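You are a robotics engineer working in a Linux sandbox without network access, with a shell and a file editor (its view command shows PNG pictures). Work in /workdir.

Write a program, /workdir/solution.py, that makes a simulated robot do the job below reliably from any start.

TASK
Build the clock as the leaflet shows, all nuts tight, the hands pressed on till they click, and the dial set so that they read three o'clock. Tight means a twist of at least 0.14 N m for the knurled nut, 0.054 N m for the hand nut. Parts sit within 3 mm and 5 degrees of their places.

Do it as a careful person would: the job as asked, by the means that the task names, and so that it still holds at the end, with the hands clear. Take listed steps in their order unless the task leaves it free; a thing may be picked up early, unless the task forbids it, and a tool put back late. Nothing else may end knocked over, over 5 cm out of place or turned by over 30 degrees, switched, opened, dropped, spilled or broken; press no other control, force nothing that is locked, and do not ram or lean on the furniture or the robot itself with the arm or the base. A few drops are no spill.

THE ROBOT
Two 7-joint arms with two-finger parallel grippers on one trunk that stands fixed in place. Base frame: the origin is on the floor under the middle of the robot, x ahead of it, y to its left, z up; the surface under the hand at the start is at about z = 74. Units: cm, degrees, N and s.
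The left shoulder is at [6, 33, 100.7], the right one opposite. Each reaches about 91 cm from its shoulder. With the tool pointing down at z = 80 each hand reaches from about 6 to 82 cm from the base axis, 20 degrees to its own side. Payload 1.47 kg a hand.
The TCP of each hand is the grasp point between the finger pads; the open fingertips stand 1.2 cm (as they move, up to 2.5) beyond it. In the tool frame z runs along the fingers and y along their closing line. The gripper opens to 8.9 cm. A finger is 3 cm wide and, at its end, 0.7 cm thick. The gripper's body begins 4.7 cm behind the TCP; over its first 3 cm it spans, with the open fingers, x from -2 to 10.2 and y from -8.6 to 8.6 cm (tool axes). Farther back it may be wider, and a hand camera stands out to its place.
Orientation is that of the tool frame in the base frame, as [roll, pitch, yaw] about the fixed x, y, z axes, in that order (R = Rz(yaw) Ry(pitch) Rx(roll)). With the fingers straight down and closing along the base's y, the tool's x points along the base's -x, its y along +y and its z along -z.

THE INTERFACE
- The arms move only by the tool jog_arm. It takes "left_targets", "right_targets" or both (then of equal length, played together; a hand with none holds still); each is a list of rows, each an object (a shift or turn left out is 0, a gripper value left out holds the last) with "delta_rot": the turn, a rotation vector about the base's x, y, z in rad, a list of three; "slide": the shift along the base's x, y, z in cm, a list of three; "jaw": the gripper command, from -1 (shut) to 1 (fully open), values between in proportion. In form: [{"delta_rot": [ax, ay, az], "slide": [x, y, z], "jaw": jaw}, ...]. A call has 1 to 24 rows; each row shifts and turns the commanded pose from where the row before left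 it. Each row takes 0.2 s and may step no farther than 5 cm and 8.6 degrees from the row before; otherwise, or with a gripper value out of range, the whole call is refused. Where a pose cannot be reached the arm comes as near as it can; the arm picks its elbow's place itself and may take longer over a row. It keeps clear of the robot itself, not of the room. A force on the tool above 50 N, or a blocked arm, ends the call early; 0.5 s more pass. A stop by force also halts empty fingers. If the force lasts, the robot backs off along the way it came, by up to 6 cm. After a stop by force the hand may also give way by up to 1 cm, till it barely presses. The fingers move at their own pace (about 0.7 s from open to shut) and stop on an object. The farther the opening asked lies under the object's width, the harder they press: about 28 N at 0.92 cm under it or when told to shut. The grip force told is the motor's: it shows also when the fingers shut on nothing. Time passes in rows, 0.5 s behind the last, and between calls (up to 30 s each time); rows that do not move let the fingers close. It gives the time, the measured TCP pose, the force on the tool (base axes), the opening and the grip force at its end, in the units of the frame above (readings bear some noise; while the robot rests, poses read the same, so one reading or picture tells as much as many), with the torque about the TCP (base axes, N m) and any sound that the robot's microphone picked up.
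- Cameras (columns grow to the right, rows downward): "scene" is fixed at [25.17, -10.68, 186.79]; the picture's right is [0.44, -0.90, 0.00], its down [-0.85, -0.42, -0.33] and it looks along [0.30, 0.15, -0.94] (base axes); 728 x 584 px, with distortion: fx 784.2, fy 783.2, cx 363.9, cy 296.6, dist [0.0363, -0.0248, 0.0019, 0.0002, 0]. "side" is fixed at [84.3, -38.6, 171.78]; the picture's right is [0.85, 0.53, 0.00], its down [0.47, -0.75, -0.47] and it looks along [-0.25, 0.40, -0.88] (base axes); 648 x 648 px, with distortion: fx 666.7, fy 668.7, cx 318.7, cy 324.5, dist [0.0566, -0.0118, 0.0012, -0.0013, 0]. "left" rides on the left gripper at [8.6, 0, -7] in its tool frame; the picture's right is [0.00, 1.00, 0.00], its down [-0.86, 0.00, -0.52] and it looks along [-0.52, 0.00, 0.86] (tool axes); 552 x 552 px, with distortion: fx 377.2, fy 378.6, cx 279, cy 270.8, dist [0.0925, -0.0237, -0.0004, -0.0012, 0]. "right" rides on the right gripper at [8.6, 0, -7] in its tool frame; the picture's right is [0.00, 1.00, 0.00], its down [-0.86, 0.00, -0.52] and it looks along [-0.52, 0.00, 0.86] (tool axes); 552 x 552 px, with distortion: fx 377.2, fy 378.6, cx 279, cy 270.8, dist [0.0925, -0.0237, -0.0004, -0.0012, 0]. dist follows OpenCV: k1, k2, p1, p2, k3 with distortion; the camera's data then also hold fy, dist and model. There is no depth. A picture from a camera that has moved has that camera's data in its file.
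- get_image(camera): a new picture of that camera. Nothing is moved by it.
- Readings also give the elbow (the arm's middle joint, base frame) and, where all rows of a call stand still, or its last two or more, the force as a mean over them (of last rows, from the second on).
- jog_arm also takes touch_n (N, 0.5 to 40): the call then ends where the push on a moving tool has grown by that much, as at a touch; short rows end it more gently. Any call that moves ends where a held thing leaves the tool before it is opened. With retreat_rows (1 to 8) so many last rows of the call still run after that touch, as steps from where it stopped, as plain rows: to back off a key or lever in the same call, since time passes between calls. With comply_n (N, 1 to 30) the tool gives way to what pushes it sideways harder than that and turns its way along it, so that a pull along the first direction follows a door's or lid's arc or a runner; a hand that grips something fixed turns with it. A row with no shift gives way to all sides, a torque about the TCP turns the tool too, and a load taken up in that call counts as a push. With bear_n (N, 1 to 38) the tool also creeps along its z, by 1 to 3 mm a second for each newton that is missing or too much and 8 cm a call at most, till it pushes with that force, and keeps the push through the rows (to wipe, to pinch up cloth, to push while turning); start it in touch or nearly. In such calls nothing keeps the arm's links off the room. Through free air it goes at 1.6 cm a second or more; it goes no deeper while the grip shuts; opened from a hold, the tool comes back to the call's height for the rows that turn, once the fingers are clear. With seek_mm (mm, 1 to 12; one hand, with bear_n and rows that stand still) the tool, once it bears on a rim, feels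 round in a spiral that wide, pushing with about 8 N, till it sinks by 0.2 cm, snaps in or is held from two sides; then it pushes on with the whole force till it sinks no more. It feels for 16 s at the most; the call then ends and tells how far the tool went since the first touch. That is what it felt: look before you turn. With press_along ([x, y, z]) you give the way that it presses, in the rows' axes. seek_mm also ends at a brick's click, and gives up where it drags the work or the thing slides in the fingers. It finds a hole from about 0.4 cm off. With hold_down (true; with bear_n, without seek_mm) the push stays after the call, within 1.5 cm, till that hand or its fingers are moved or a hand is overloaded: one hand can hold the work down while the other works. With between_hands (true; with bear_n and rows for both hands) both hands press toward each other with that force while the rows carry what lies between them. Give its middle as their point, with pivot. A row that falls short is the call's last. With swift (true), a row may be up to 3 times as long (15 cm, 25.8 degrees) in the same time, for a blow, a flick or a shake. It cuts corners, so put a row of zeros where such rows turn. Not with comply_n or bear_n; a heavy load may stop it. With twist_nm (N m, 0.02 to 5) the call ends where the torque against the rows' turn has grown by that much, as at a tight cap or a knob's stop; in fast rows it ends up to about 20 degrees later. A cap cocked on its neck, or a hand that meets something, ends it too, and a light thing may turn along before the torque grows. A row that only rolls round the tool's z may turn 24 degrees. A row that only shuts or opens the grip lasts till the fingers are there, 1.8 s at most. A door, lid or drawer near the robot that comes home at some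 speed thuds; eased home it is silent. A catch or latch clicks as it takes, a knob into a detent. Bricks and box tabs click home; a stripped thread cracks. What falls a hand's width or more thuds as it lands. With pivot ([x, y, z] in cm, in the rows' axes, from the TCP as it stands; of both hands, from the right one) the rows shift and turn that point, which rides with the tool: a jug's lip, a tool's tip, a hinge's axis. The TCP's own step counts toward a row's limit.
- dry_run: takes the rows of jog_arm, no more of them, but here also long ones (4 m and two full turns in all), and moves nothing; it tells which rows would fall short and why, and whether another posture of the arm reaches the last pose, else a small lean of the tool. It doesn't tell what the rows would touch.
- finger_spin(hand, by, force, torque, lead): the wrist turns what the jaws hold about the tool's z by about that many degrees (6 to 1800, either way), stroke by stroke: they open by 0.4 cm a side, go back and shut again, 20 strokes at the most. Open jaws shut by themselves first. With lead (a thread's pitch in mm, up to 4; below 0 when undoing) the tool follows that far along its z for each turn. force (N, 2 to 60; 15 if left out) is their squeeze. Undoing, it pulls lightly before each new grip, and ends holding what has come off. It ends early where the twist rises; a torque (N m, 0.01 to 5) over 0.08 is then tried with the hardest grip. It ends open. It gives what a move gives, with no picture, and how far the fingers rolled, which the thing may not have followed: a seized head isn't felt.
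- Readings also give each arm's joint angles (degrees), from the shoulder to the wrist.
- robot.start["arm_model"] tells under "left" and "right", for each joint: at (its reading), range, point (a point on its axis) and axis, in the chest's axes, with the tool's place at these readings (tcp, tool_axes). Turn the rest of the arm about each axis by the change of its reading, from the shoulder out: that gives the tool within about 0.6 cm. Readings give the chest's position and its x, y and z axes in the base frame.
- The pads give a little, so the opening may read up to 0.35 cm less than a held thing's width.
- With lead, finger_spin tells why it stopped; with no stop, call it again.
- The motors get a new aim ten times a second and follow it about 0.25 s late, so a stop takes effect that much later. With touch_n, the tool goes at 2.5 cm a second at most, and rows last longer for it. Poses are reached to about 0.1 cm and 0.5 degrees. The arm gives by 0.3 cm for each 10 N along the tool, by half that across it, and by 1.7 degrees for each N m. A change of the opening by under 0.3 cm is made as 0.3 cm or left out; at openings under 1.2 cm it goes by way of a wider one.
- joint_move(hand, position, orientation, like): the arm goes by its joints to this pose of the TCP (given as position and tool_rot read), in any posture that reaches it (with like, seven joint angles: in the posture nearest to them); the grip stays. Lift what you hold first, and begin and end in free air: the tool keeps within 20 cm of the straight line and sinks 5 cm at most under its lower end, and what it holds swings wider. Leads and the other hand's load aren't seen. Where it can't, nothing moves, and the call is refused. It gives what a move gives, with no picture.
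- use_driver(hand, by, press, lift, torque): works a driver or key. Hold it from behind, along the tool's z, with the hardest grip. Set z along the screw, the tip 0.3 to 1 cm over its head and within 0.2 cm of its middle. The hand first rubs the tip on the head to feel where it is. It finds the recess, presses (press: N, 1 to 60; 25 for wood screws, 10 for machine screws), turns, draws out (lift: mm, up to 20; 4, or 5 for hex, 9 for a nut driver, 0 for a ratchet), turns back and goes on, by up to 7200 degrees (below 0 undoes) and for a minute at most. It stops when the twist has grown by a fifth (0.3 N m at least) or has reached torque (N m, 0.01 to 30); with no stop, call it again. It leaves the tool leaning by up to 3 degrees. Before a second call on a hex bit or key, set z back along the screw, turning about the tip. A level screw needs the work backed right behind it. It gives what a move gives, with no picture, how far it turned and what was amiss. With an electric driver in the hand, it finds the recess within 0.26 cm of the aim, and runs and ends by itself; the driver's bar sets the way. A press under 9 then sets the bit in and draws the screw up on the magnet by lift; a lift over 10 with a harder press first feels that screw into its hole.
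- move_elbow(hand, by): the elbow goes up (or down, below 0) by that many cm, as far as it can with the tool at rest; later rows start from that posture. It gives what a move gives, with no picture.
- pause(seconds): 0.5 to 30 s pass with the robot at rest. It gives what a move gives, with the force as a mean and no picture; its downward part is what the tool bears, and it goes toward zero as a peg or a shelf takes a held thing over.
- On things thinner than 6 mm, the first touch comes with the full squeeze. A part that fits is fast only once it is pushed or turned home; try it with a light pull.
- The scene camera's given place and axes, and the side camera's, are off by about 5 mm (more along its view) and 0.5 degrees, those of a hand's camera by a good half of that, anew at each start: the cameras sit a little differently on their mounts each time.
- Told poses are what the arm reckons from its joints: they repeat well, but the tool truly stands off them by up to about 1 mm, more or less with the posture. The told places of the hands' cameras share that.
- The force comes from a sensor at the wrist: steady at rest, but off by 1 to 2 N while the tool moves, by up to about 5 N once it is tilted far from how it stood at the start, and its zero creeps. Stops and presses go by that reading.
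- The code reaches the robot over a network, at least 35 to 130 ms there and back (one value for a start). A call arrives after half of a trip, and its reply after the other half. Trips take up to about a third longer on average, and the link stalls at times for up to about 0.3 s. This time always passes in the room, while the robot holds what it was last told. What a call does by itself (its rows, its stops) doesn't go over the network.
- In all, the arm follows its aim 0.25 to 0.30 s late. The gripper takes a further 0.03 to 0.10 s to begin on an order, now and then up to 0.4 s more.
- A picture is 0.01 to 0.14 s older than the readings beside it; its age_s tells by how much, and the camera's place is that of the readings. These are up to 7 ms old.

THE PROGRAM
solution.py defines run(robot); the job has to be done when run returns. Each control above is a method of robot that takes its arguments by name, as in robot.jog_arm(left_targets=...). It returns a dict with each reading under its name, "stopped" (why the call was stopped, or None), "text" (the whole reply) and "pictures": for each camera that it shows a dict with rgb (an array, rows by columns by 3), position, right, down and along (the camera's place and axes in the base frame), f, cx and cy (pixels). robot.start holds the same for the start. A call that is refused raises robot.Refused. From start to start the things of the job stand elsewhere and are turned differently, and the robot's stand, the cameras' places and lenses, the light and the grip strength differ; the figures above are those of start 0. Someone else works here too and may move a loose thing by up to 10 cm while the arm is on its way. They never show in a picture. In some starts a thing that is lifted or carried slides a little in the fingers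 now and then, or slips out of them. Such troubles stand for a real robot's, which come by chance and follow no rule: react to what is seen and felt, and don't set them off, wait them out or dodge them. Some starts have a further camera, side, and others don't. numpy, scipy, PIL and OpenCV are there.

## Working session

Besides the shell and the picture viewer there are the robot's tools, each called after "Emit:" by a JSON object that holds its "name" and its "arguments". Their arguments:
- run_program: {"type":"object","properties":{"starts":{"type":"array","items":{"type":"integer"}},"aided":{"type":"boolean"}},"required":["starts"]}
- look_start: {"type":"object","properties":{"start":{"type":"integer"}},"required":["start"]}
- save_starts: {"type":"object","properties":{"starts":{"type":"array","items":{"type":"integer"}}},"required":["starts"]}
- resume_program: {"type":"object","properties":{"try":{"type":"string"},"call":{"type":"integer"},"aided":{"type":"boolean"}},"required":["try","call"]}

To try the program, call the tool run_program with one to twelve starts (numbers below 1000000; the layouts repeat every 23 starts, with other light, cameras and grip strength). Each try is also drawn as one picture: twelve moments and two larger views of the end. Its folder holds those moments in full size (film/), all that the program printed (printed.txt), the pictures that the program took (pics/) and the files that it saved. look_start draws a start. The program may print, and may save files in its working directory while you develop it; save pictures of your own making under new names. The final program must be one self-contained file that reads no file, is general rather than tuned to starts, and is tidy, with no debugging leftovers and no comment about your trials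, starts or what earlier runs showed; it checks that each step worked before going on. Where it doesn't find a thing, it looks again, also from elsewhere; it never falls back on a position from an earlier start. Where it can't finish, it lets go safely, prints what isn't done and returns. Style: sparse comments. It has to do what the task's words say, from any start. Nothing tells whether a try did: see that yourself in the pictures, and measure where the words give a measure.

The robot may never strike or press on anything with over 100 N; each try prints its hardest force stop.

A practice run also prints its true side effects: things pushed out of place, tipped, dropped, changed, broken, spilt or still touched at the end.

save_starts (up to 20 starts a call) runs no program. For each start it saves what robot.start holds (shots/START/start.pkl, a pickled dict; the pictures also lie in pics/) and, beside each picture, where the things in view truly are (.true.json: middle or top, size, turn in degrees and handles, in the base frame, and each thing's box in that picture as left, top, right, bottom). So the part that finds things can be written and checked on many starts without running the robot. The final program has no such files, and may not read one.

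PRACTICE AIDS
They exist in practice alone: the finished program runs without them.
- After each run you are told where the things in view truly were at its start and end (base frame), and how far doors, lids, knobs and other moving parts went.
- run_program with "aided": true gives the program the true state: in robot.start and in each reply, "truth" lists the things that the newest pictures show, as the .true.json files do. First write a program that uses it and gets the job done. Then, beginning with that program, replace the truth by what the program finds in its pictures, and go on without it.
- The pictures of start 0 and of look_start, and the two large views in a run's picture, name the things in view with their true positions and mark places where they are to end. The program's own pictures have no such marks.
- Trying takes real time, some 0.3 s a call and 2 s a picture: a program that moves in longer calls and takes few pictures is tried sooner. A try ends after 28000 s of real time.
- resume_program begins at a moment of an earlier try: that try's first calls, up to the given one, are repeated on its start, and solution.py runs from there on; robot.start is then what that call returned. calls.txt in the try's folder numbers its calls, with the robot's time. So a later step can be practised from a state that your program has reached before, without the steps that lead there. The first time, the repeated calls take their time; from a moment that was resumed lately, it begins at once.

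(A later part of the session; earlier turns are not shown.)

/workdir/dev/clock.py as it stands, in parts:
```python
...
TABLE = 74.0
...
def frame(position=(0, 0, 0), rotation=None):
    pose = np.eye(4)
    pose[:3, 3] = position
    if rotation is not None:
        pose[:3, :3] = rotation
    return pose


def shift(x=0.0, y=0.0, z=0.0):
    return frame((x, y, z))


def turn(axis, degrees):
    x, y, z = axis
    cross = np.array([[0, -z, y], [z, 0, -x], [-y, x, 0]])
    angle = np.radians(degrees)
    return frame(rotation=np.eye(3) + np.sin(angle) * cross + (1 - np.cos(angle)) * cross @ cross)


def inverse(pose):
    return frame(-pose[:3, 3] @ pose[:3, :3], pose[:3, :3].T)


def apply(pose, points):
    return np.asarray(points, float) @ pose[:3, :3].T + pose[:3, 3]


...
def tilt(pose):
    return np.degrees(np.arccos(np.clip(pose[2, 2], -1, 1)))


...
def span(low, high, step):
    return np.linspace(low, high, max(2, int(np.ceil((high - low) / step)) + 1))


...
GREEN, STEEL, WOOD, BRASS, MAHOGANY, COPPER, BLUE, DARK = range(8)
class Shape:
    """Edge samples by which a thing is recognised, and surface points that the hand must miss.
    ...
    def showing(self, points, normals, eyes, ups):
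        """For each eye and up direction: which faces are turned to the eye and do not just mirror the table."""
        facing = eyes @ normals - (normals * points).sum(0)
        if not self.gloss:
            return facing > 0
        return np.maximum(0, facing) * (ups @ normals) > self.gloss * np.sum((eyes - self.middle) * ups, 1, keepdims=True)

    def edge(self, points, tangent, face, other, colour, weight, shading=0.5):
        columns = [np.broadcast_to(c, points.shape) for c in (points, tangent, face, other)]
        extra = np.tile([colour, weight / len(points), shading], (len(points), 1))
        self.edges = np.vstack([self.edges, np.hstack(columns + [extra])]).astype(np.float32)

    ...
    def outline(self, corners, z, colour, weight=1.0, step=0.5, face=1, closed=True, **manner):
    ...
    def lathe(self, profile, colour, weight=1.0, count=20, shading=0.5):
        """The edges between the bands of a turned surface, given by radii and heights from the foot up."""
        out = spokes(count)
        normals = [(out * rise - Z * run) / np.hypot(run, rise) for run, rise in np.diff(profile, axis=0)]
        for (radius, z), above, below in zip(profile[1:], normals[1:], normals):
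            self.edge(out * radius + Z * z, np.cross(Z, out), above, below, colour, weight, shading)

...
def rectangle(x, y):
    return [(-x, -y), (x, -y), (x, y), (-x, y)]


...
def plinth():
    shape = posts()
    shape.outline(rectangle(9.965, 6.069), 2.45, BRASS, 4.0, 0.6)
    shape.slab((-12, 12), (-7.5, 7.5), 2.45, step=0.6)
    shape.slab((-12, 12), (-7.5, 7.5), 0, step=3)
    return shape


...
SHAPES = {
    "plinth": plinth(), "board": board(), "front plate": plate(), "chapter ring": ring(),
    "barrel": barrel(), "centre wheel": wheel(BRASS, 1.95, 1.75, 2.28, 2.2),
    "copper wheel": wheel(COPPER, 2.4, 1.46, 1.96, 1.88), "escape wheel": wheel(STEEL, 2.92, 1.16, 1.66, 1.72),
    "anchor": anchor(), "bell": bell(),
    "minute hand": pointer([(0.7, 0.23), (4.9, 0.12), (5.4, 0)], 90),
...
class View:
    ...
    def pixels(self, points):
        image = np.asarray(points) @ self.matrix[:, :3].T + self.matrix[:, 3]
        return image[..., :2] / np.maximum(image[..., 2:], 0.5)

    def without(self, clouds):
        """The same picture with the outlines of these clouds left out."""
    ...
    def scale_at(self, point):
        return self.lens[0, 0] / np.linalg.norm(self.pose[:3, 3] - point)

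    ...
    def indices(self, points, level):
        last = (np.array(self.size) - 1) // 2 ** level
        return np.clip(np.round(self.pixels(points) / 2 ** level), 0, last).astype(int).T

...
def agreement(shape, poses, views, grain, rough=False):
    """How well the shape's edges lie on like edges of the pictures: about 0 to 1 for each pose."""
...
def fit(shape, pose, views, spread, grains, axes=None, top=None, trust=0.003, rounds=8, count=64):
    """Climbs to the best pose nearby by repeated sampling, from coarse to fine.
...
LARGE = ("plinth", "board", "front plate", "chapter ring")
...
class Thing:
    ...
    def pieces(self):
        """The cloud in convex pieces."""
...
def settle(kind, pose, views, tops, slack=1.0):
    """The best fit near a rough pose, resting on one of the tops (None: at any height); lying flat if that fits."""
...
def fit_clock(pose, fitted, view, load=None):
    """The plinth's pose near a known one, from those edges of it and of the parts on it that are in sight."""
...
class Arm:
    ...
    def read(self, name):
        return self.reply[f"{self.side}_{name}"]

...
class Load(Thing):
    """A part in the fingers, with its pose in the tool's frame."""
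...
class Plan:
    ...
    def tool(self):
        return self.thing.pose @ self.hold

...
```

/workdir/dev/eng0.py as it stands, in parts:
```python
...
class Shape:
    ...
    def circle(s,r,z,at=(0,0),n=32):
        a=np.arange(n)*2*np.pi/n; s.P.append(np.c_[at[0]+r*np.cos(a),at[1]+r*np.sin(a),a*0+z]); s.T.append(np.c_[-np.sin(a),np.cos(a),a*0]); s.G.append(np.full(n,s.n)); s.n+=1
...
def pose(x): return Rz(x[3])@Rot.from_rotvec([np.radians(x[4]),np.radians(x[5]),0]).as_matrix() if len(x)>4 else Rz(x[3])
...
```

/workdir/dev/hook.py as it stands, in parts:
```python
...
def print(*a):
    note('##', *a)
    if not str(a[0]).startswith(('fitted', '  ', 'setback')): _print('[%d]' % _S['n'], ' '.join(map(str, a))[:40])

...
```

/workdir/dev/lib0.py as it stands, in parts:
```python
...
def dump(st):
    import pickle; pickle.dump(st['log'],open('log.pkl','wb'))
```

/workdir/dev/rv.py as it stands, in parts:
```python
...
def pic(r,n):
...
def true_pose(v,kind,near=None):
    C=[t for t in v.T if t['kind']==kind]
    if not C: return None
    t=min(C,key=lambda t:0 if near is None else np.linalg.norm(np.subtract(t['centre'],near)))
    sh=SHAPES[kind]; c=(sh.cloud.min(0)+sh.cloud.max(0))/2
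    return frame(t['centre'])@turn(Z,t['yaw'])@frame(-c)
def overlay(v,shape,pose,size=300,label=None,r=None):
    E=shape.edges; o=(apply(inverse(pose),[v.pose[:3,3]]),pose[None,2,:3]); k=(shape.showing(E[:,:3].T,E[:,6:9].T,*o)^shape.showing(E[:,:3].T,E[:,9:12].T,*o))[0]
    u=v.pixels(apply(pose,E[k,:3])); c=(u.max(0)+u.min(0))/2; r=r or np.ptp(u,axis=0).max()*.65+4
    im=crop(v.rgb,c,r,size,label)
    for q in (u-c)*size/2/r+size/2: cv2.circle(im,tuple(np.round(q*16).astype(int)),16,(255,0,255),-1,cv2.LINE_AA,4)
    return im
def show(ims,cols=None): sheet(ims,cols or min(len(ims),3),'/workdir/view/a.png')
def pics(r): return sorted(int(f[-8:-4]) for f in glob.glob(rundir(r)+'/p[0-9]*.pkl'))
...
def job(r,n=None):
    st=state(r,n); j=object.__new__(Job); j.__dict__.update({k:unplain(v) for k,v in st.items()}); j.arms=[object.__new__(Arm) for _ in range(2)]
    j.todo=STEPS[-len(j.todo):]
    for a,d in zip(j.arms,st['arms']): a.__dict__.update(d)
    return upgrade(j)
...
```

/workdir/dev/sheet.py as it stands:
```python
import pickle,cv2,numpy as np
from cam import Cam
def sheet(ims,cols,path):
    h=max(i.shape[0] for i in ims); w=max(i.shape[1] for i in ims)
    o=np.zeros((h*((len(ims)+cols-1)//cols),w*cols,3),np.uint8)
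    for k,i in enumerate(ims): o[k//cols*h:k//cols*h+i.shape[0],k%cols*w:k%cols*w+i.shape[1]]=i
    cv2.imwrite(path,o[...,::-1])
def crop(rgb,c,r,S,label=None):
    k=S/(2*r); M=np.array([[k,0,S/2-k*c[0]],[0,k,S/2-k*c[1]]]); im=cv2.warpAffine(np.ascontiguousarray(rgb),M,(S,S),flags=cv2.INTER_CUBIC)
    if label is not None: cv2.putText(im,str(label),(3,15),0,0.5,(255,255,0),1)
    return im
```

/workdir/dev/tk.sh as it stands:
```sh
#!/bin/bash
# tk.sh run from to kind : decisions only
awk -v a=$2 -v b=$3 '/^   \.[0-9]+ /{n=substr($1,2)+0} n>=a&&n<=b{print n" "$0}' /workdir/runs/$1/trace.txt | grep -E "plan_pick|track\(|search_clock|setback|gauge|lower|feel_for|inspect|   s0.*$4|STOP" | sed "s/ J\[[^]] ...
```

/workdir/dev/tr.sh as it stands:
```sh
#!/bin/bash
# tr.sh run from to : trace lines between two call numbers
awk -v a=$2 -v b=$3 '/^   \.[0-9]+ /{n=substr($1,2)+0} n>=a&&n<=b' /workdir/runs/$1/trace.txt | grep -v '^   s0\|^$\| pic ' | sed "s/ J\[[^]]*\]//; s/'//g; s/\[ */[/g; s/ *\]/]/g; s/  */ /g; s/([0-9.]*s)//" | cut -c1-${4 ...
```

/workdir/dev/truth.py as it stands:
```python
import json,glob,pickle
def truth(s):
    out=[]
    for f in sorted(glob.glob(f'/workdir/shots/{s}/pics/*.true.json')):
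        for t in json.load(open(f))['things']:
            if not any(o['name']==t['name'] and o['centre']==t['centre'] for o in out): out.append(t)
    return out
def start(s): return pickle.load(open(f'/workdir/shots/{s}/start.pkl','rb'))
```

```bash
cd /workdir/dev; export OMP_NUM_THREADS=1; cat > w6.py <<'E'
from rv import *
import clock
def clock_shape(pose,fitted,view,load):
    got={}
    old=clock.fit
    def spy(shape,start,views,*a,**k): got.update(shape=shape,view=views[0]); return old(shape,start,views,*a,**k)
    clock.fit=spy; out=fit_clock(pose,fitted,view,load); clock.fit=old
    return out,got['shape'],got['view']
def draw(v,shape,poses):
    im=v.rgb.copy(); im[v.clear==0]=im[v.clear==0]//2+(40,0,40)
    for P,col in zip(poses,[(0,255,255),(255,0,0)]):
        E=shape.edges; o=(apply(inverse(P),[v.pose[:3,3]]),P[None,2,:3]); k=(shape.showing(E[:,:3].T,E[:,6:9].T,*o)^shape.showing(E[:,:3].T,E[:,9:12].T,*o))[0]
        for q in v.pixels(apply(P,E[k,:3])): cv2.circle(im,tuple(np.round(np.clip(q,-99,999)).astype(int)),2,col,-1)
    return im
if __name__=='__main__':
    r='028_start178'; ims=[]
    for n in (312,315):
        J=job(r,n); v=pic(r,n); T=true_pose(v,'plinth'); T[2,3]=74
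        load=Load('knurled nut',frame((0,0,2.72))@turn(X,180))
        out,shape,view=clock_shape(J.plinth.pose,J.fitted,v,load)
        print(n,out.score,(out.pose-T)[:3,3],(J.plinth.pose-T)[:3,3],agreement(shape,T[None],[view],.05))
        ims.append(draw(view,shape,[J.plinth.pose,out.pose]))
    show(ims,2)
E
python3 w6.py
```

```text
312 0.412111910635383 [ 0.32 -0.01 -0.06] [-0.   -0.03 -0.13] [0.01]
315 0.5144383786550628 [ 0.29 -0.   -0.01] [-0.   -0.03 -0.13] [0.01]
```

View /workdir/view/a.png

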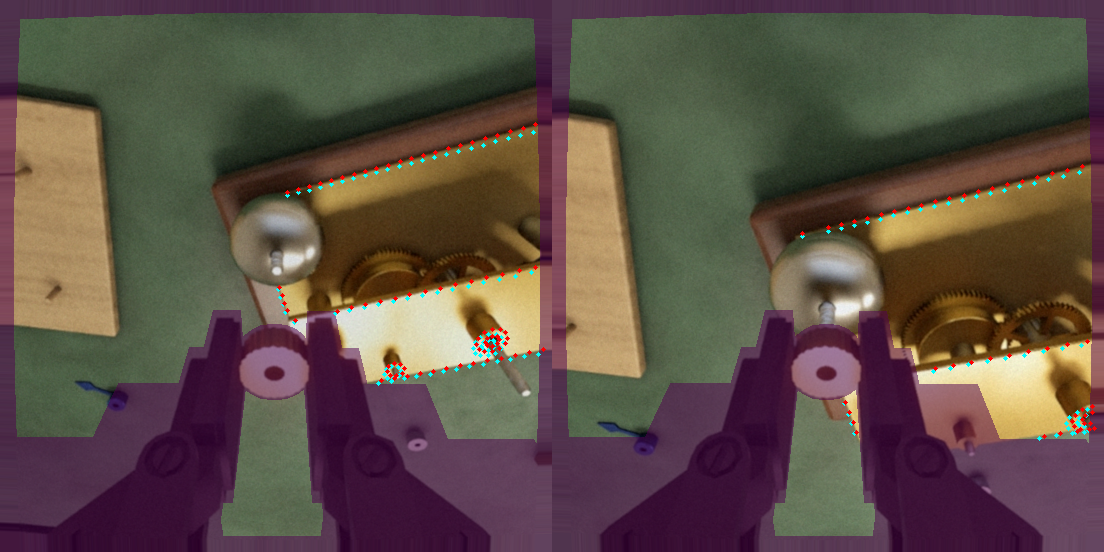

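```bash
cd /workdir/dev; export OMP_NUM_THREADS=1; cat > w7.py <<'E'
# dataset of plinth tracking while a part is held
from rv import *
import re
num=lambda s:np.array(s.split(),float)
D=[]
for d in sorted(glob.glob('/workdir/runs/02[4-9]_*'))+sorted(glob.glob('/workdir/runs/03*_*')):
    r=os.path.basename(d)
    if not os.path.exists(d+'/trace.txt'): continue
    L=open(d+'/trace.txt').read().split('\n'); n=0; last=None; prev=None
    for i,l in enumerate(L):
        if m:=re.match(r'   \.(\d+) pic',l): n=int(m[1])
        if m:=re.match(r'recheck.*: slid \S+ (.*) at \[(.*)\] y(\S+) t(\S+) \| err \[(.*)\]',l): last=(i,m[1],num(m[2]),float(m[3]),num(m[5]))
        if m:=re.match(r'track_plinth.*: s(\S+) plinth at \[(.*)\] y(\S+) t.*err \[(.*)\] y(\S+)',l):
            pos,err,dy=num(m[2]),num(m[4]),float(m[5])
            if last and last[0]==i-1:
                arm_=last[2][:2]-pos[:2]; mis=err[:2]+np.radians(dy)*np.array([-arm_[1],arm_[0]])-last[4][:2]
                D.append(dict(r=r,n=n,kind=last[1],at=last[2],yaw=last[3],err=last[4],mis=mis,score=float(m[1]),low=last[2][2]<85.5,prev=prev if prev and n-prev[0]<5 else None))
            prev=(n,pos,float(m[3]),dy)
pickle.dump(D,open('/tmp/tp.pkl','wb'))
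for e in D:
    if e['kind']=='knurled nut' and len(job(e['r'],e['n']).todo)==5: e['kind']='bell nut'
for k in dict.fromkeys(e['kind'] for e in D):
    for low in (False,True):
        m=np.array([np.linalg.norm(e['mis']) for e in D if e['kind']==k and e['low']==low])
        if len(m): print('%-13s %d n%3d med %.2f p90 %.2f max %.2f  >.3: %d'%(k,low,len(m),np.median(m),np.percentile(m,90),m.max(),(m>.3).sum()), 'min score %.2f'%min(e['score'] for e in D if e['kind']==k and e['low']==low))
E
python3 w7.py
```

```text
barrel        0 n 41 med 0.08 p90 0.15 max 0.39  >.3: 2 min score 0.60
barrel        1 n 41 med 0.09 p90 0.14 max 0.43  >.3: 2 min score 0.58
centre wheel  0 n 37 med 0.10 p90 0.14 max 0.25  >.3: 0 min score 0.62
copper wheel  0 n 40 med 0.09 p90 0.20 max 0.69  >.3: 2 min score 0.53
copper wheel  1 n 42 med 0.09 p90 0.20 max 0.70  >.3: 2 min score 0.56
escape wheel  0 n 36 med 0.07 p90 0.16 max 0.22  >.3: 0 min score 0.53
escape wheel  1 n 36 med 0.07 p90 0.14 max 0.36  >.3: 1 min score 0.53
anchor        0 n 37 med 0.09 p90 0.13 max 0.19  >.3: 0 min score 0.54
anchor        1 n 37 med 0.08 p90 0.13 max 0.22  >.3: 0 min score 0.51
front plate   0 n 36 med 0.07 p90 0.15 max 0.21  >.3: 0 min score 0.53
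knurled nut   0 n 73 med 0.08 p90 0.15 max 0.28  >.3: 0 min score 0.38
knurled nut   1 n 73 med 0.08 p90 0.15 max 0.20  >.3: 0 min score 0.38
bell          0 n 32 med 0.11 p90 0.19 max 0.35  >.3: 1 min score 0.29
bell          1 n 32 med 0.13 p90 0.25 max 0.54  >.3: 2 min score 0.28
bell nut      0 n 48 med 0.13 p90 0.27 max 0.34  >.3: 3 min score 0.31
bell nut      1 n 48 med 0.16 p90 0.32 max 0.75  >.3: 5 min score 0.24
chapter ring  0 n 36 med 0.11 p90 0.19 max 1.10  >.3: 2 min score 0.29
chapter ring  1 n 36 med 0.10 p90 0.17 max 1.17  >.3: 2 min score 0.29
hour hand     0 n 32 med 0.08 p90 0.13 max 0.17  >.3: 0 min score 0.37
minute hand   0 n 33 med 0.11 p90 0.17 max 0.22  >.3: 0 min score 0.36
hand nut      0 n 28 med 0.10 p90 0.18 max 0.25  >.3: 0 min score 0.36
```

```bash
cd /workdir/dev; export OMP_NUM_THREADS=1; cat > w8.py <<'E'
# cache the cases
from rv import *
D=pickle.load(open('/tmp/tp.pkl','rb')); C=[]
rng=np.random.default_rng(0)
for e in D:
    J=job(e['r'],e['n']); name=e['kind']
    if name=='knurled nut' and len(J.todo)==5: name='bell nut'
    if name not in ('bell','bell nut') and rng.random()>.22: continue
    v=pic(e['r'],e['n']); T=true_pose(v,'plinth'); T[2,3]=74
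    load=Load(e['kind'],inverse(v.tool)@frame(e['at'])@turn(Z,e['yaw']))
    v.levels={}; v.rep=None; v.T=None
    C.append(dict(e,name=name,view=v,T=T,load=load,fitted=J.fitted,prior=J.plinth.pose,step=J.todo[0]))
pickle.dump(C,open('/tmp/tpc.pkl','wb')); print(len(C))
E
python3 w8.py; cat > w9.py <<'E'
from rv import *
C=pickle.load(open('/tmp/tpc.pkl','rb'))
C=[c for c in C if c['name'] in ('barrel','centre wheel','copper wheel','escape wheel','anchor','front plate')][:60]
S=[]
for c in C:
    P=fit_clock(c['prior'],c['fitted'],c['view'],c['load']).pose
    v=c['view'].without([apply(c['view'].tool,p) for p in c['load'].pieces()]); S.append((P,v))
def line(axis,h,z,face):
    s=Shape(MAHOGANY,(0,0,2),14)
    for sg in (1,-1):
        pts=np.array([(sg*h,y,z) for y in span(-6,6,.6)] if axis==0 else [(x,sg*h,z) for x in span(-10,10,.8)])
        out=np.eye(3)[axis]*sg
        s.edge(pts,np.cross(Z,out)*(1 if face=='top' else -1),Z if face=='top' else out,out if face=='top' else 0,MAHOGANY,10,0.2)
    return s
for face,zs in (('top',(1.6,1.9,2.2)),('foot',(0,.3))):
  for axis,hs in ((0,np.arange(10.9,11.9,.1)),(1,np.arange(7.0,8.0,.1))):
    for z in zs:
        print(face,axis,z,hs[0],np.array([np.mean([agreement(line(axis,h,z,face),P[None],[v],.07)[0] for P,v in S]) for h in hs]))
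E
python3 w9.py
```

```text
301
top 0 1.6 10.9 [-0.13 -0.09 -0.05 -0.03 -0.02 -0.01 -0.01 -0.01 -0.    0.02]
top 0 1.9 10.9 [-0.03 -0.02 -0.01 -0.01 -0.01 -0.01 -0.01  0.02  0.09  0.29]
top 0 2.2 10.9 [-0.01 -0.01 -0.01 -0.01  0.    0.03  0.13  0.32  0.49  0.43]
top 1 1.6 7.0 [-0.01  0.03  0.04  0.07  0.24  0.55  0.52  0.22  0.08  0.03]
top 1 1.9 7.0 [0.02 0.05 0.07 0.27 0.64 0.56 0.12 0.03 0.03 0.03]
top 1 2.2 7.0 [0.08 0.15 0.31 0.54 0.48 0.13 0.02 0.02 0.03 0.02]
foot 0 0 10.9 [-0. -0. -0. -0.  0.  0.  0.  0.  0.  0.]
foot 0 0.3 10.9 [-0. -0. -0. -0.  0.  0.  0.  0.  0.  0.]
foot 1 0 7.0 [ 0.    0.02 -0.01 -0.04 -0.05 -0.    0.    0.    0.    0.  ]
foot 1 0.3 7.0 [ 0.    0.02 -0.01 -0.04 -0.05 -0.    0.    0.    0.    0.  ]
```

```bash
cd /workdir/dev; export OMP_NUM_THREADS=1; python3 - <<'E'
src=open('w9.py').read().split('for face,zs')[0]; exec(src)
for axis,hs in ((0,np.arange(11.5,12.15,.05)),(1,np.arange(7.2,7.65,.05))):
    for z in (1.8,1.9,2.0,2.1,2.2,2.3):
        print(axis,z,hs[0],np.array([np.mean([agreement(line(axis,h,z,'top'),P[None],[v],.07)[0] for P,v in S]) for h in hs]))
E
```

```text
0 1.8 11.5 [-0.01 -0.01 -0.    0.01  0.03  0.07  0.14  0.25  0.41  0.57  0.6   0.5   0.35  0.22]
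0 1.9 11.5 [-0.01  0.    0.02  0.04  0.09  0.17  0.29  0.45  0.58  0.6   0.49  0.32  0.18  0.09]
0 2.0 11.5 [0.01 0.03 0.07 0.13 0.22 0.34 0.49 0.58 0.56 0.45 0.29 0.15 0.07 0.03]
0 2.1 11.5 [0.04 0.1  0.17 0.27 0.39 0.5  0.55 0.5  0.39 0.26 0.14 0.06 0.02 0.01]
0 2.2 11.5 [0.13 0.22 0.32 0.41 0.49 0.49 0.43 0.33 0.22 0.13 0.07 0.03 0.01 0.01]
0 2.3 11.5 [0.26 0.35 0.42 0.45 0.44 0.37 0.27 0.18 0.11 0.07 0.04 0.02 0.01 0.01]
1 1.8 7.2 [0.04 0.08 0.16 0.3  0.49 0.67 0.68 0.49 0.26 0.12]
1 1.9 7.2 [0.07 0.14 0.27 0.44 0.64 0.71 0.56 0.3  0.12 0.05]
1 2.0 7.2 [0.13 0.25 0.4  0.57 0.69 0.6  0.37 0.16 0.05 0.02]
1 2.1 7.2 [0.23 0.36 0.5  0.62 0.62 0.43 0.22 0.08 0.03 0.02]
1 2.2 7.2 [0.31 0.42 0.54 0.59 0.48 0.28 0.13 0.05 0.02 0.02]
1 2.3 7.2 [0.35 0.46 0.54 0.49 0.34 0.18 0.08 0.03 0.02 0.02]
```

```bash
cd /workdir/dev; export OMP_NUM_THREADS=1; cat > w10.py <<'E'
from rv import *
import clock
C=pickle.load(open('/tmp/tpc.pkl','rb'))
BASE=SHAPES['plinth'].edges.copy()
def base_edges(w,walled,shading=.2):
    s=Shape(MAHOGANY,(0,0,2),14); s.outline(rectangle(11.93,7.44),1.9,MAHOGANY,w,.6,shading=shading)
    if walled: s.edges[:,9:12]=np.cross(s.edges[:,3:6],Z)
    return s.edges
def fc(pose, fitted, view, load, bell=0, trust=.006, grains=(.2,.1,.05), spread=(0.2, 0.2, 0.06, 0, 0, 1.0), near=None, at=None, stud=0):
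    shape = Shape(BRASS, SHAPES["plinth"].middle, SHAPES["plinth"].radius)
    view = view.without(apply(view.tool, piece) for piece in load.pieces())
    uncovered = view
    for thing in fitted[::-1] + [Thing("plinth", np.eye(4))]:
        if thing.kind in LARGE + ("knurled nut",):
            edges = thing.shape.edges.copy()
            edges[:, :12] = (edges[:, :12].reshape(-1, 3) @ thing.pose[:3, :3].T).reshape(-1, 12)
            edges[:, :3] += thing.pose[:3, 3]
            edges[:, 13] *= 1 if thing.kind in LARGE else 0.3
            u, v = view.indices(apply(pose, edges[:, :3]), 0)
            shape.edges = np.vstack([shape.edges, edges[uncovered.clear[v, u] > 0]])
        if thing.kind=='bell' and bell:
            s=Shape(STEEL,(0,0,0),2); angles = np.radians(np.linspace(0, 80, 10))
            s.lathe(np.c_[np.cos(angles), np.sin(angles)] ** 0.7 * (2.42, 1.82), STEEL, bell); s.edges[:,:3]+=thing.pose[:3,3]
            u, v = view.indices(apply(pose, s.edges[:, :3]), 0)
            shape.edges = np.vstack([shape.edges, s.edges[uncovered.clear[v, u] > 0]])
        uncovered = uncovered.without(apply(pose, piece) for piece in thing.pieces())
    if near: shape.edges[:,13]*=1+near*np.exp(-np.sum((shape.edges[:,:2]-at)**2,1)/2/4**2)
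    start = shift(z=TABLE - pose[2, 3]) @ pose
    return Thing("plinth", *fit(shape, start, [view], spread, grains, trust=trust))
def test(label,extra=None,**k):
    SHAPES['plinth'].edges=BASE if extra is None else np.vstack([BASE,extra]); out={}; P=None
    for c in C:
        f=fc(P if c['prev'] and P is not None and last==(c['r'],c['prev'][0]) else c['prior'],c['fitted'],c['view'],c['load'],at=np.array(c['step'].at),**k); P=f.pose; last=(c['r'],c['n'])
        mis=(apply(P,(*c['step'].at,0))-apply(c['T'],(*c['step'].at,0))-c['err'])[:2]
        out.setdefault(c['name'] if 'bell' in c['name'] else 'rest',[]).append((np.linalg.norm(mis),f.score,c['r'][9:]+':%d'%c['n']))
    print('%-22s'%label,' | '.join('%s %.3f %.2f %.2f s%.2f %s'%(k[:6],np.mean(m:=[x[0] for x in v]),np.percentile(m,90),max(m),min(x[1] for x in v),max(v)[2]) for k,v in out.items()),flush=True)
    return out
if __name__=='__main__':
    for a in sys.argv[1:]: eval('test(a,%s)'%a)
E
(python3 w10.py 'None' 'base_edges(3,True)' 'base_edges(3,False)' 'base_edges(6,True)' > /tmp/a.txt & python3 w10.py 'None,bell=1' 'base_edges(3,True),bell=1' 'base_edges(3,True),near=3' 'base_edges(3,True),trust=.015' > /tmp/b.txt; wait); cat /tmp/a.txt /tmp/b.txt
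```

```text
None                   rest 0.097 0.16 1.03 s0.29 178:347 | bell 0.132 0.24 0.55 s0.27 122:851 | bell n 0.164 0.28 0.74 s0.24 178:315
base_edges(3,True)     rest 0.096 0.16 1.03 s0.32 178:347 | bell 0.116 0.21 0.40 s0.32 138:480 | bell n 0.136 0.25 0.32 s0.31 132:981
base_edges(3,False)    rest 0.096 0.16 1.03 s0.32 178:347 | bell 0.116 0.21 0.40 s0.32 138:480 | bell n 0.135 0.24 0.32 s0.31 132:981
base_edges(6,True)     rest 0.096 0.16 1.03 s0.34 178:347 | bell 0.113 0.21 0.31 s0.36 138:480 | bell n 0.132 0.24 0.32 s0.36 132:981
None,bell=1            rest 0.097 0.16 1.03 s0.28 178:347 | bell 0.132 0.24 0.55 s0.27 122:851 | bell n 0.143 0.25 0.33 s0.25 132:981
base_edges(3,True),bell=1 rest 0.096 0.16 1.03 s0.31 178:347 | bell 0.116 0.21 0.40 s0.32 138:480 | bell n 0.133 0.25 0.32 s0.31 132:981
base_edges(3,True),near=3 rest 0.098 0.15 1.04 s0.31 178:347 | bell 0.114 0.21 0.39 s0.35 138:480 | bell n 0.132 0.25 0.32 s0.31 132:981
base_edges(3,True),trust=.015 rest 0.096 0.16 1.03 s0.31 178:347 | bell 0.115 0.21 0.40 s0.32 138:480 | bell n 0.133 0.24 0.32 s0.30 132:981
```

```bash
cd /workdir/dev; export OMP_NUM_THREADS=1; python3 - <<'E'
import glob,re,numpy as np,os
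R={}
for d in sorted(glob.glob('/workdir/runs/02[1-9]_*')):
    if not os.path.exists(d+'/trace.txt'): continue
    kind=None; n=0; seeks=0; held=0
    for l in open(d+'/trace.txt'):
        if m:=re.match(r'=== (.*) \(call',l): kind=m[1]; seeks=held=0
        if m:=re.match(r'   \.(\d+) ',l): n=int(m[1])
        if 'seek_mm' in l: seeks+=1; held='two sides' in l
        if m:=re.match(r'lower.*: (\w+) dz (\S+) off \[(.*)\]',l):
            R.setdefault(kind,[]).append((float(m[2]),m[1],d[-9:].lstrip('_start'),n,seeks,held,round(np.linalg.norm(np.array(m[3].split(),float)),2))); seeks=held=0
for k,v in R.items():
    T=sorted(x for x in v if x[1]=='True'); z=np.array([x[0] for x in T]); o=np.array([x[-1] for x in T])
    print(k,len(T),'dz',np.percentile(z,[0,5,50,95,100]).round(2),'off',np.percentile(o,[50,95,100]).round(2),'fails',[(x[0],x[2],x[3]) for x in v if x[1]=='False'])
    if 'nut' in k: print('   ',T[-7:], np.bincount([x[4] for x in T]), np.mean([x[5] for x in T]))
E
```

```text
barrel 45 dz [-0.46 -0.12  0.03  0.12  0.13] off [0.09 0.17 0.18] fails [(1.7, '136', 188)]
centre wheel 42 dz [-0.09 -0.06  0.04  0.19  0.28] off [0.08 0.16 0.19] fails []
copper wheel 44 dz [-0.1  -0.06  0.04  0.14  0.2 ] off [0.11 0.18 0.23] fails [(2.71, '174', 117), (2.66, '174', 141)]
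escape wheel 41 dz [-0.08 -0.06  0.03  0.14  0.2 ] off [0.09 0.16 0.17] fails []
anchor 42 dz [-0.11 -0.1   0.02  0.15  0.17] off [0.1  0.19 0.21] fails []
front plate 41 dz [-0.02 -0.01  0.04  0.12  0.15] off [0.11 0.16 0.23] fails []
knurled nut 116 dz [-0.18 -0.09  0.04  0.17  0.31] off [0.11 0.39 0.67] fails [(0.06, '4_start71', 202), (0.0, '4_start91', 201), (-0.09, '4_start91', 245), (-0.9, '118', 1505), (-0.91, '118', 1518), (-0.71, '118', 1582), (-0.73, '118', 1592), (-0.88, '119', 1496), (-0.9, '119', 1509), (-0.85, '119', 1573), (-0.54, '119', 1581), (-0.55, '132', 899), (-0.53, '132', 911), (-0.51, '132', 977), (-0.5, '132', 989), (-0.62, '132', 1056), (-0.51, '132', 1067), (-0.55, '132', 1132), (-0.62, '132', 1143), (-0.59, '132', 1249), (-0.56, '132', 1262)]
    [(0.17, 'True', '104', 533, 1, True, np.float64(0.11)), (0.17, 'True', '119', 946, 1, True, np.float64(0.06)), (0.17, 'True', '1_start79', 232, 0, 0, np.float64(0.12)), (0.18, 'True', '4_start86', 343, 1, True, np.float64(0.04)), (0.2, 'True', '118', 923, 1, True, np.float64(0.12)), (0.21, 'True', '158', 292, 1, True, np.float64(0.1)), (0.31, 'True', '178', 325, 2, True, np.float64(0.67))] [ 12 100   4] 0.6551724137931034
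bell 38 dz [-0.07 -0.05  0.04  0.25  0.31] off [0.11 0.28 0.63] fails []
chapter ring 38 dz [-0.08 -0.04  0.07  0.16  0.34] off [0.12 0.19 0.28] fails [(0.36, '138', 649), (0.44, '138', 672), (0.99, '178', 365), (1.02, '178', 387)]
hour hand 39 dz [-0.13 -0.13 -0.02  0.1   0.18] off [0.09 0.26 0.3 ] fails []
minute hand 39 dz [-0.11 -0.09 -0.01  0.13  0.19] off [0.09 0.18 0.3 ] fails []
    [(0.05, 'True', '132', 1753, 0, 0, np.float64(0.07)), (0.05, 'True', '178', 517, 0, 0, np.float64(0.14)), (0.06, 'True', '168', 726, 0, 0, np.float64(0.14)), (0.08, 'True', '176', 613, 0, 0, np.float64(0.11)), (0.13, 'True', '174', 661, 0, 0, np.float64(0.16)), (0.16, 'True', '1_start79', 471, 1, True, np.float64(0.3)), (0.19, 'True', '1_start70', 413, 0, 0, np.float64(0.29))] [38  1] 0.02564102564102564
hand nut 34 dz [-0.43 -0.09  0.03  0.12  0.15] off [0.1  0.31 0.42] fails [(-0.11, '4_start86', 468)]
    [(0.1, 'True', '163', 428, 1, False, np.float64(0.03)), (0.1, 'True', '178', 555, 1, True, np.float64(0.06)), (0.1, 'True', '1_start79', 507, 0, 0, np.float64(0.3)), (0.11, 'True', '158', 808, 1, True, np.float64(0.02)), (0.12, 'True', '122', 1453, 1, True, np.float64(0.09)), (0.12, 'True', '1_start70', 467, 0, 0, np.float64(0.19)), (0.15, 'True', '119', 2270, 1, False, np.float64(0.02))] [ 4 28  2] 0.6470588235294118
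```

```bash
cd /workdir/dev; ./tr.sh 028_start174 84 120 175 | grep -v "joint [lr]0"; ./tk.sh 028_start174 121 290 'copper wheel' 150
```

```text
 .85 175s jog_a l17 p[72.05 21.17 84.75] F[0.9 -1.1 -1.9] w8.88 
track: True s0.60 copper wheel at [70.9 8.11 74.52] y90 t59 | err [-0.02 -0.09 0.01] y0.0 true tilt 59 foot 72.3
 .87 176s jog_a l5 p[71.5 16.09 80.58] F[0.6 -1.2 -2.1] w2.68 
track: True s0.55 copper wheel at [70.89 8.11 74.52] y90 t59 | err [-0.04 -0.1 0.01] y0.0 true tilt 59 foot 72.3
 .89 178s jog_a l2 p[71.4 15.35 79.95] F[1. -1.3 -1.8] w2.68 
 .90 180s jog_a l8 {touch_n: 7} p[71.08 12.7 77.75] F[0.9 -0.9 -1.9] w2.68 
 .91 181s jog_a l1 p[71.08 12.71 77.74] F[0.9 -0.9 -2.] w1.16 
 .93 183s jog_a l6 {touch_n: 8} p[71.11 12.66 80.79] F[1.2 -1.1 -2.3] w1.16 
 .94 188s jog_a l18 p[67.16 -0.58 82.89] F[-1.2 -0.5 0.5] w1.16 
 .95 192s jog_a l18 p[63.39 -12.8 92.15] F[0.1 0. -0.2] w1.16 
 .96 193s jog_a l2 p[63.38 -12.81 92.13] F[-0.1 -0.1 -0.1] w1.16 
recheck: slid 0.00 copper wheel at [64.26 -14.01 86.72] y-83 t11 | err [-0.51 0.51 0.38] y0.0 true tilt 13 foot 85.9
track_plinth: s0.62 plinth at [62.1 -9.19 73.95] y-14 t0 | err [-0.1 0.01 -0.] y0.3 true tilt 0 foot 74.0
 .98 195s jog_a l3 p[63.32 -12.75 92.07] F[-0.3 0. 0.] w1.16 
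 .99 196s jog_a l9 {touch_n: 6} p[63.15 -12.66 91.57] F[-0.2 0. -0.2] w1.16 
recheck: slid 0.00 copper wheel at [63.73 -13.58 86.06] y-84 t7 | err [-0.54 0.52 0.45] y0.0 true tilt 9 foot 85.3
track_plinth: s0.61 plinth at [62.08 -9.22 73.92] y-14 t0 | err [-0.12 -0.02 -0.03] y0.4 true tilt 0 foot 74.0
 .101 198s jog_a l20 p[63.04 -12.56 90.67] F[-0.2 0.1 -0.1] w1.16 
 .102 203s jog_a l24 {comply_n: 2, bear_n: 4} p[63.01 -12.54 86.13] F[-0.2 0. -0.1] w1.16 
 .103 209s jog_a l24 {comply_n: 2, bear_n: 4} p[63.1 -12.58 84.62] F[1.2 -1.1 3.5] w1.16 
 .104 213s jog_a l19 {comply_n: 2, bear_n: 4} p[63.09 -12.58 84.62] F[1. -1. 3.5] w1.16 
recheck: slid 0.00 copper wheel at [63.67 -13.47 79.1] y-84 t7 | err [-0.49 0.52 0.49] y0.0 true tilt 8 foot 78.4
 .106 217s jog_a l16 {comply_n: 2, pivot: [0.6, -0.8, -5.5], bear_n: 4} p[63.12 -12.59 84.62] F[0.4 -1. 4.7] w1.16 
 .107 222s jog_a l19 {comply_n: 2, bear_n: 4} p[63.13 -12.6 84.62] F[0. -0.7 3.7] w1.16 
recheck: slid 0.00 copper wheel at [63.67 -13.46 79.11] y-84 t6 | err [-0.47 0.51 0.5] y0.0 true tilt 7 foot 78.4
 .109 226s jog_a l16 {comply_n: 2, pivot: [0.6, -0.8, -5.5], bear_n: 4} p[63.13 -12.61 84.62] F[-0.5 0.2 4.2] w1.16 
 .110 230s jog_a l19 {comply_n: 2, bear_n: 4} p[63.13 -12.61 84.62] F[-0.2 0.2 3.2] w1.16 
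recheck: slid 0.00 copper wheel at [63.65 -13.46 79.12] y-84 t6 | err [-0.49 0.52 0.51] y0.0 true tilt 7 foot 78.4
 .112 234s jog_a l16 {comply_n: 2, pivot: [0.6, -0.8, -5.5], bear_n: 4} p[63.12 -12.59 84.62] F[-0.4 -0.3 3.] w1.16 
 .113 238s jog_a l19 {comply_n: 2, bear_n: 4} p[63.12 -12.59 84.62] F[-0.4 -0.1 3.1] w1.16 
recheck: slid 0.00 copper wheel at [63.68 -13.44 79.11] y-84 t6 | err [-0.47 0.54 0.5] y0.0 true tilt 8 foot 78.4
 .115 242s jog_a l16 {comply_n: 2, pivot: [0.6, -0.8, -5.5], bear_n: 4} p[63.13 -12.58 84.62] F[-0.1 0.1 3.] w1.16 
 .116 247s jog_a l19 {comply_n: 2, bear_n: 4} p[63.12 -12.59 84.62] F[-0.3 0.3 3.3] w1.16 
recheck: slid 0.00 copper wheel at [63.65 -13.45 79.13] y-84 t6 | err [-0.5 0.53 0.52] y0.0 true tilt 7 foot 78.4
lower: False dz 2.71 off [0.25 -0.31]
 .118 248s jog_a l1 p[63.12 -12.59 84.62] F[0. -0.2 1.4] w1.16 
 .119 251s jog_a l11 {touch_n: 8, comply_n: 2} p[63. -12.61 87.18] F[-0.3 -0.2 0.] w1.16 
 .120 252s jog_a l4 p[63. -12.59 90.57] F[-0.4 -0.2 -0.1] w1.16 
141 lower: False dz 2.66 off [0.18 -0.3]
144 ## setback: the copper wheel does not go onto its pin
149 .149 323s jog_a l11 {touch_n: 3.5} p[42.23 -3.41 80.15] F[-0.9 0. 0.9] w1.16 STOP : the force on the tool changed by as much as was asked; the com
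179 s0.93 [41.8 -2.38 74.] y0 t0 | err [0.1 0.12 0.] y0.0 T 0
185 search_clock: s0.31 [57.32 -8.69 76.77] y-52 t21 | err [16.19 -6.71 2.63] y0.0 T 0
185 plan_pick: cost 2.9 right direct True w1.2+1.5 pitch 0 lean 0
189 track: True s0.57 [41.73 -2.32 74.] y0 t0 | err [0.03 0.18 0.] y0.0 T 0
191 track: True s0.57 [41.71 -2.34 74.] y0 t0 | err [0.01 0.16 0.] y0.0 T 0
195 gauge: s0.51 inhand [0.09 0. 5.26] lean 0.0 [41.78 -2.26 74.06] y0 t0 | err [0.08 0.22 0.06] y0.0 T 0
197 .197 417s jog_a r19 p[48.99 -19.02 82.04] F[0.6 -0.1 -0.3] w0.00 STOP : the held thing left the tool; the commanded pose is now the measured one 
197 ## setback: the copper wheel slipped out of the fingers
227 s0.53 [45.35 -17.09 74.51] y112 t59 | err [0.02 0.22 0.] y0.0 T 59
227 plan_pick: cost 7.9 right direct True w1.2+1.5 pitch -10 lean 52
233 track: True s0.64 [45.28 -17.09 74.51] y111 t59 | err [-0.08 0.22 0.] y0.0 T 59
235 track: True s0.60 [45.27 -17.09 74.51] y111 t59 | err [-0.09 0.22 0.] y0.0 T 59
250 lower: True dz 0.13 off [-0.01 -0.04]
254 inspect: s0.32 dz 0.08 yaw 110.0 [63.42 -13.04 76.46] y96 t0 | err [-0.08 0.16 -0.04] y0.0 T 0
254 plan_pick: cost 2.7 right direct True w1.2+1.5 pitch 0 lean 0
258 track: True s0.61 escape wheel at [53.14 7.11 74.] y0 t0 | err [0.05 0.21 0.] y0.0 T 0
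260 track: True s0.61 escape wheel at [53.13 7.12 74.] y0 t0 | err [0.03 0.22 0.] y0.0 T 0
264 gauge: s0.44 inhand [-0.16 -0.02 5.61] lean 0.0 escape wheel at [53.08 7.19 74.04] y0 t0 | err [-0.02 0.19 0.04] y0.0 T 2
274 lower: True dz 0.10 off [0.05 -0.11]
278 inspect: s0.57 dz 0.01 yaw -10.0 escape wheel at [66.24 -12.54 76.48] y-24 t0 | err [0.04 0.16 -0.02] y0.0 T 0
278 plan_pick: cost 6.6 right direct True w1.2+1.5 pitch -10 lean 58
285 track: True s0.56 anchor at [40.02 11.31 74.55] y-18 t68 | err [-0.02 0.2 0.03] y0.4 T 68
287 track: True s0.49 anchor at [40. 11.29 74.55] y-18 t68 | err [-0.05 0.18 0.03] y-0.1 T 68
```

```bash
cd /workdir/dev; ./tk.sh 028_start168 88 300 'copper wheel' 150; echo; ./tk.sh 028_start176 165 300 'anchor' 150
```

```text
89 .89 157s jog_a l11 {touch_n: 3.5} p[48.02 -12.09 79.29] F[0.5 -0.3 0.3] w1.16 STOP : the force on the tool changed by as much as was asked; the com
91 plan_pick: cost 2.7 right direct True w1.2+1.5 pitch 0 lean 0
96 track: True s0.44 [48.04 -12.08 74.] y-30 t0 | err [0.04 -0.08 0.] y0.0 T 0
98 track: True s0.45 [48.01 -12.09 74.] y-30 t0 | err [0.01 -0.09 0.] y0.0 T 0
101 ## setback: the fingers missed the copper wheel
131 s0.53 [42.37 -15.66 76.93] y21 t126 | err [0.07 -0.06 0.01] y0.0 T 125
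137 search_clock: None
137 plan_pick: cost 25.0 left direct False w3.8+1.5 pitch 100 lean 26
144 track: False s0.30 [42.59 -15.66 76.68] y14 t113 | err [0.02 -0.08 0.14] y0.0 T 125
144 plan_pick: cost 23.6 left direct False w3.8+1.5 pitch 90 lean 23
151 ## setback: the copper wheel is not where it was seen
181 s0.39 [42.39 -15.65 76.93] y20 t126 | err [0.06 -0.02 0.01] y0.0 T 125
187 search_clock: None
187 plan_pick: cost 25.0 left direct False w3.8+1.5 pitch 100 lean 26
194 track: False s0.28 [42.58 -15.73 76.66] y13 t113 | err [-0.01 -0.14 0.15] y0.0 T 125
194 plan_pick: cost 23.6 left direct False w3.8+1.5 pitch 90 lean 23
201 track: False s0.25 [40. -17.66 74.41] y58 t44 | err [0.12 -0.01 0.21] y0.0 T 125
201 plan_pick: cost 4.2 right direct True w1.2+1.5 pitch 0 lean 44
209 track: False s0.62 [42.37 -15.66 76.93] y21 t126 | err [0.05 -0.04 0.01] y0.0 T 125
209 plan_pick: cost 25.0 left direct False w3.8+1.5 pitch 100 lean 26
217 track: False s0.28 [42.61 -15.74 76.64] y14 t112 | err [0.01 -0.15 0.16] y0.0 T 125
217 ## setback: the copper wheel does not lie still
247 s0.47 [42.4 -15.72 76.93] y40 t126 | err [0.07 -0.08 0.] y0.0 T 125
253 search_clock: None
253 plan_pick: cost 25.0 left direct False w3.8+1.5 pitch 100 lean 26
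260 track: False s0.28 [42.59 -15.68 76.61] y37 t111 | err [0.02 -0.15 0.16] y0.0 T 125
260 plan_pick: cost 15.6 right direct False w1.6+1.5 pitch 70 lean 41
268 track: False s0.45 [42.31 -15.63 76.89] y41 t123 | err [-0.04 -0.05 0.04] y0.0 T 125
268 plan_pick: cost 24.9 left direct False w3.8+1.5 pitch 100 lean 23
275 track: True s0.28 [42.5 -15.56 76.93] y42 t126 | err [0.19 0.05 0.] y0.0 T 125
277 track: True s0.26 [42.58 -15.51 76.93] y41 t126 | err [0.25 0.11 0.] y0.0 T 125

165 inspect: s0.57 dz 0.02 yaw 10.0 escape wheel at [57.27 -18.43 76.49] y12 t0 | err [-0.02 0.17 -0.01] y0.0 T 0
165 plan_pick: cost 2.5 right direct True w1.2+1.5 pitch 0 lean 0
172 track: True s0.63 [57. -3.6 74.] y-175 t0 | err [-0.04 0.14 0.] y0.2 T 0
174 track: True s0.57 [57.01 -3.62 74.] y-175 t0 | err [-0.04 0.13 0.] y0.4 T 0
177 ## setback: the fingers missed the anchor
207 s0.62 [64.49 -1.25 74.61] y169 t86 | err [0.05 0.14 0.05] y41.8 T 86
207 plan_pick: cost 12.2 left direct False w0.5+1.5 pitch 70 lean 17
213 track: True s0.43 [64.48 -1.4 74.59] y167 t86 | err [0.06 -0.04 0.06] y40.3 T 86
215 track: True s0.46 [64.47 -1.38 74.59] y168 t86 | err [0.05 -0.03 0.06] y40.6 T 86
224 .224 416s jog_a l11 {touch_n: 3.5} p[34.88 -3. 77.46] F[0.4 0.3 1.7] w0.47 STOP : the force on the tool changed by as much as was asked; the comma
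226 plan_pick: cost 2.7 right direct True w1.2+1.5 pitch 0 lean 0
234 track: True s0.64 [33.06 -5.91 74.] y-156 t0 | err [-0.03 0.2 0.] y0.3 T 0
236 track: True s0.57 [33.04 -5.9 74.] y-156 t0 | err [-0.05 0.21 0.] y0.1 T 0
240 gauge: s0.50 inhand [-0.02 -0.01 5.61] lean 0.0 [33.01 -5.98 73.96] y-156 t0 | err [-0.08 0.14 -0.04] y-0.3 T 1
242 .242 449s jog_a r18 p[41.24 -0.56 81.88] F[-0.3 0.2 -0.1] w0.00 STOP : the held thing left the tool; the commanded pose is now the measured one 
242 ## setback: the anchor slipped out of the fingers
272 s0.55 [38.79 -2.14 74.] y171 t0 | err [0.06 0.1 0.] y-0.8 T 0
272 plan_pick: cost 2.7 right direct True w1.2+1.5 pitch 0 lean 0
278 track: True s0.63 [38.74 -2.08 74.] y171 t0 | err [0.01 0.16 0.] y-0.6 T 0
280 track: True s0.57 [38.74 -2.08 74.] y172 t0 | err [0.01 0.17 0.] y-0.3 T 0
284 gauge: s0.54 inhand [-0.01 -0.02 5.61] lean 0.0 [38.66 -2.06 74.02] y171 t0 | err [-0.06 0.17 0.02] y-0.8 T 1
296 lower: True dz 0.02 off [0.07 -0.13]
300 inspect: s0.66 dz 0.12 yaw -0.2 [57.09 -15.63 76.62] y1 t0 | err [-0.1 0.02 0.12] y0.4 T 0
300 plan_pick: cost 1.2 right direct True w1.4+1.5 pitch 0 lean 14
```

```bash
cd /workdir/dev; export OMP_NUM_THREADS=1; python3 - <<'E'
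from rv import *
ims=[]
r='028_start168'; P=[n for n in pics(r) if 138<=n<=144]; print(P)
J=job(r,137); th=[t for t in J.loose if t.kind=='copper wheel'][0]; sh=th.shape
for n in P:
    v=pic(r,n); f=settle(th.kind,th.pose,[v],[74.],.6); print(n,v.side,'%.2f'%f.score,f.middle,tilt(f.pose),[t['centre'] for t in v.T if t['kind']==th.kind], v.tool[:3,3]); ims.append(overlay(v,sh,f.pose,330,r=4*v.scale_at(f.middle)))
r='028_start174'
v=pic(r,97); print([(t['centre'],t['tilt']) for t in v.T if t['kind']=='copper wheel'],v.tool[:3,3])
ims.append(overlay(v,sh,frame((64.26,-14.01,86.72))@turn(Z,-83),330,r=110))
v=pic(r,92); ims.append(cv2.resize(v.rgb[200:520,120:440],(330,330)));print([(t['centre'],t['tilt']) for t in v.T if t['kind']=='copper wheel'],v.tool[:3,3])
v=pic(r,88); ims.append(cv2.resize(v.rgb[130:450,120:440],(330,330)));print([(t['centre'],t['tilt']) for t in v.T if t['kind']=='copper wheel'],v.tool[:3,3])
show(ims,3)
E
grep -m3 -n "^survey" -A16 ../runs/028_start168/trace.txt | head -17 | cut -c1-130
```

```text
[142, 144]
142 left 0.47 [ 40.7  -16.93  75.66] 118.16422219568219 [[41.0, -16.7, 75.7]] [ 39.04 -18.51  81.04]
144 left 0.31 [ 41.33 -16.49  75.54] 125.62148420578328 [[41.0, -16.7, 75.7]] [ 39.06 -18.44  81.05]
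[([64.5, -14.2, 88.4], 13)] [ 63.36 -12.85  92.12]
[([70.9, 10.0, 75.6], 59)] [71.02 12.64 77.78]
[([70.9, 10.0, 75.6], 59)] [71.42 16.06 80.57]
29:survey(20.0s): 
30-   s0.65 plinth at [ 65.25 -11.11  73.92] y-63 t0 | err [ 0.15 -0.01 -0.03] y-0.2 true tilt 0 foot 74.0
31-   s0.56 board at [61.19 16.04 74.  ] y90 t0 | err [0.09 0.04 0.  ] y-0.1 true tilt 0 foot 74.0
32-   s0.57 front plate at [ 45.92 -35.08  74.77] y165 t13 | err [ 0.15 -0.06 -0.  ] y-0.4 true tilt 13 foot 74.0
33-   s0.63 chapter ring at [ 68.73 -40.02  75.4 ] y-104 t0 | err [ 0.13 -0.02  0.05] y0.4 true tilt 0 foot 75.4
34-   s0.67 barrel at [61.58 15.23 75.  ] y0 t0 | err [0.08 0.03 0.  ] y0.0 true tilt 0 foot 75.0
35-   s0.70 centre wheel at [78.13 18.97 74.  ] y0 t0 | err [ 0.13 -0.03  0.  ] y0.0 true tilt 0 foot 74.0
36-   s0.58 copper wheel at [56.01 33.5  74.  ] y0 t0 | err [0.01 0.1  0.  ] y0.0 true tilt 0 foot 74.0
37-   s0.61 escape wheel at [65.19 29.29 74.  ] y0 t0 | err [ 0.09 -0.01  0.  ] y0.0 true tilt 0 foot 74.0
38-   s0.70 anchor at [75.67 28.33 74.  ] y175 t0 | err [0.11 0.07 0.  ] y-0.9 true tilt 0 foot 74.0
39-   s0.76 knurled nut at [ 84.63 -40.46  74.  ] y0 t0 | err [ 0.13 -0.06  0.  ] y0.0 true tilt 0 foot 74.0
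40-   s0.73 knurled nut at [ 50.07 -22.37  74.  ] y0 t0 | err [0.07 0.03 0.  ] y0.0 true tilt 0 foot 74.0
41-   s0.70 bell at [47.69  1.83 74.  ] y0 t0 | err [ 0.1  -0.07  0.  ] y0.0 true tilt 0 foot 74.0
42-   s0.75 knurled nut at [90.44 18.13 74.  ] y0 t0 | err [0.14 0.03 0.  ] y0.0 true tilt 0 foot 74.0
43-   s0.77 hour hand at [78.4  33.39 74.  ] y137 t0 | err [0.07 0.05 0.  ] y-0.1 true tilt 0 foot 74.0
44-   s0.76 minute hand at [37.28 11.85 74.  ] y2 t0 | err [ 0.1  -0.01  0.  ] y-0.8 true tilt 0 foot 74.0
45-   s0.81 hand nut at [ 77.05 -28.53  74.  ] y0 t0 | err [ 0.15 -0.03  0.04] y0.0 true tilt 0 foot 74.0
```

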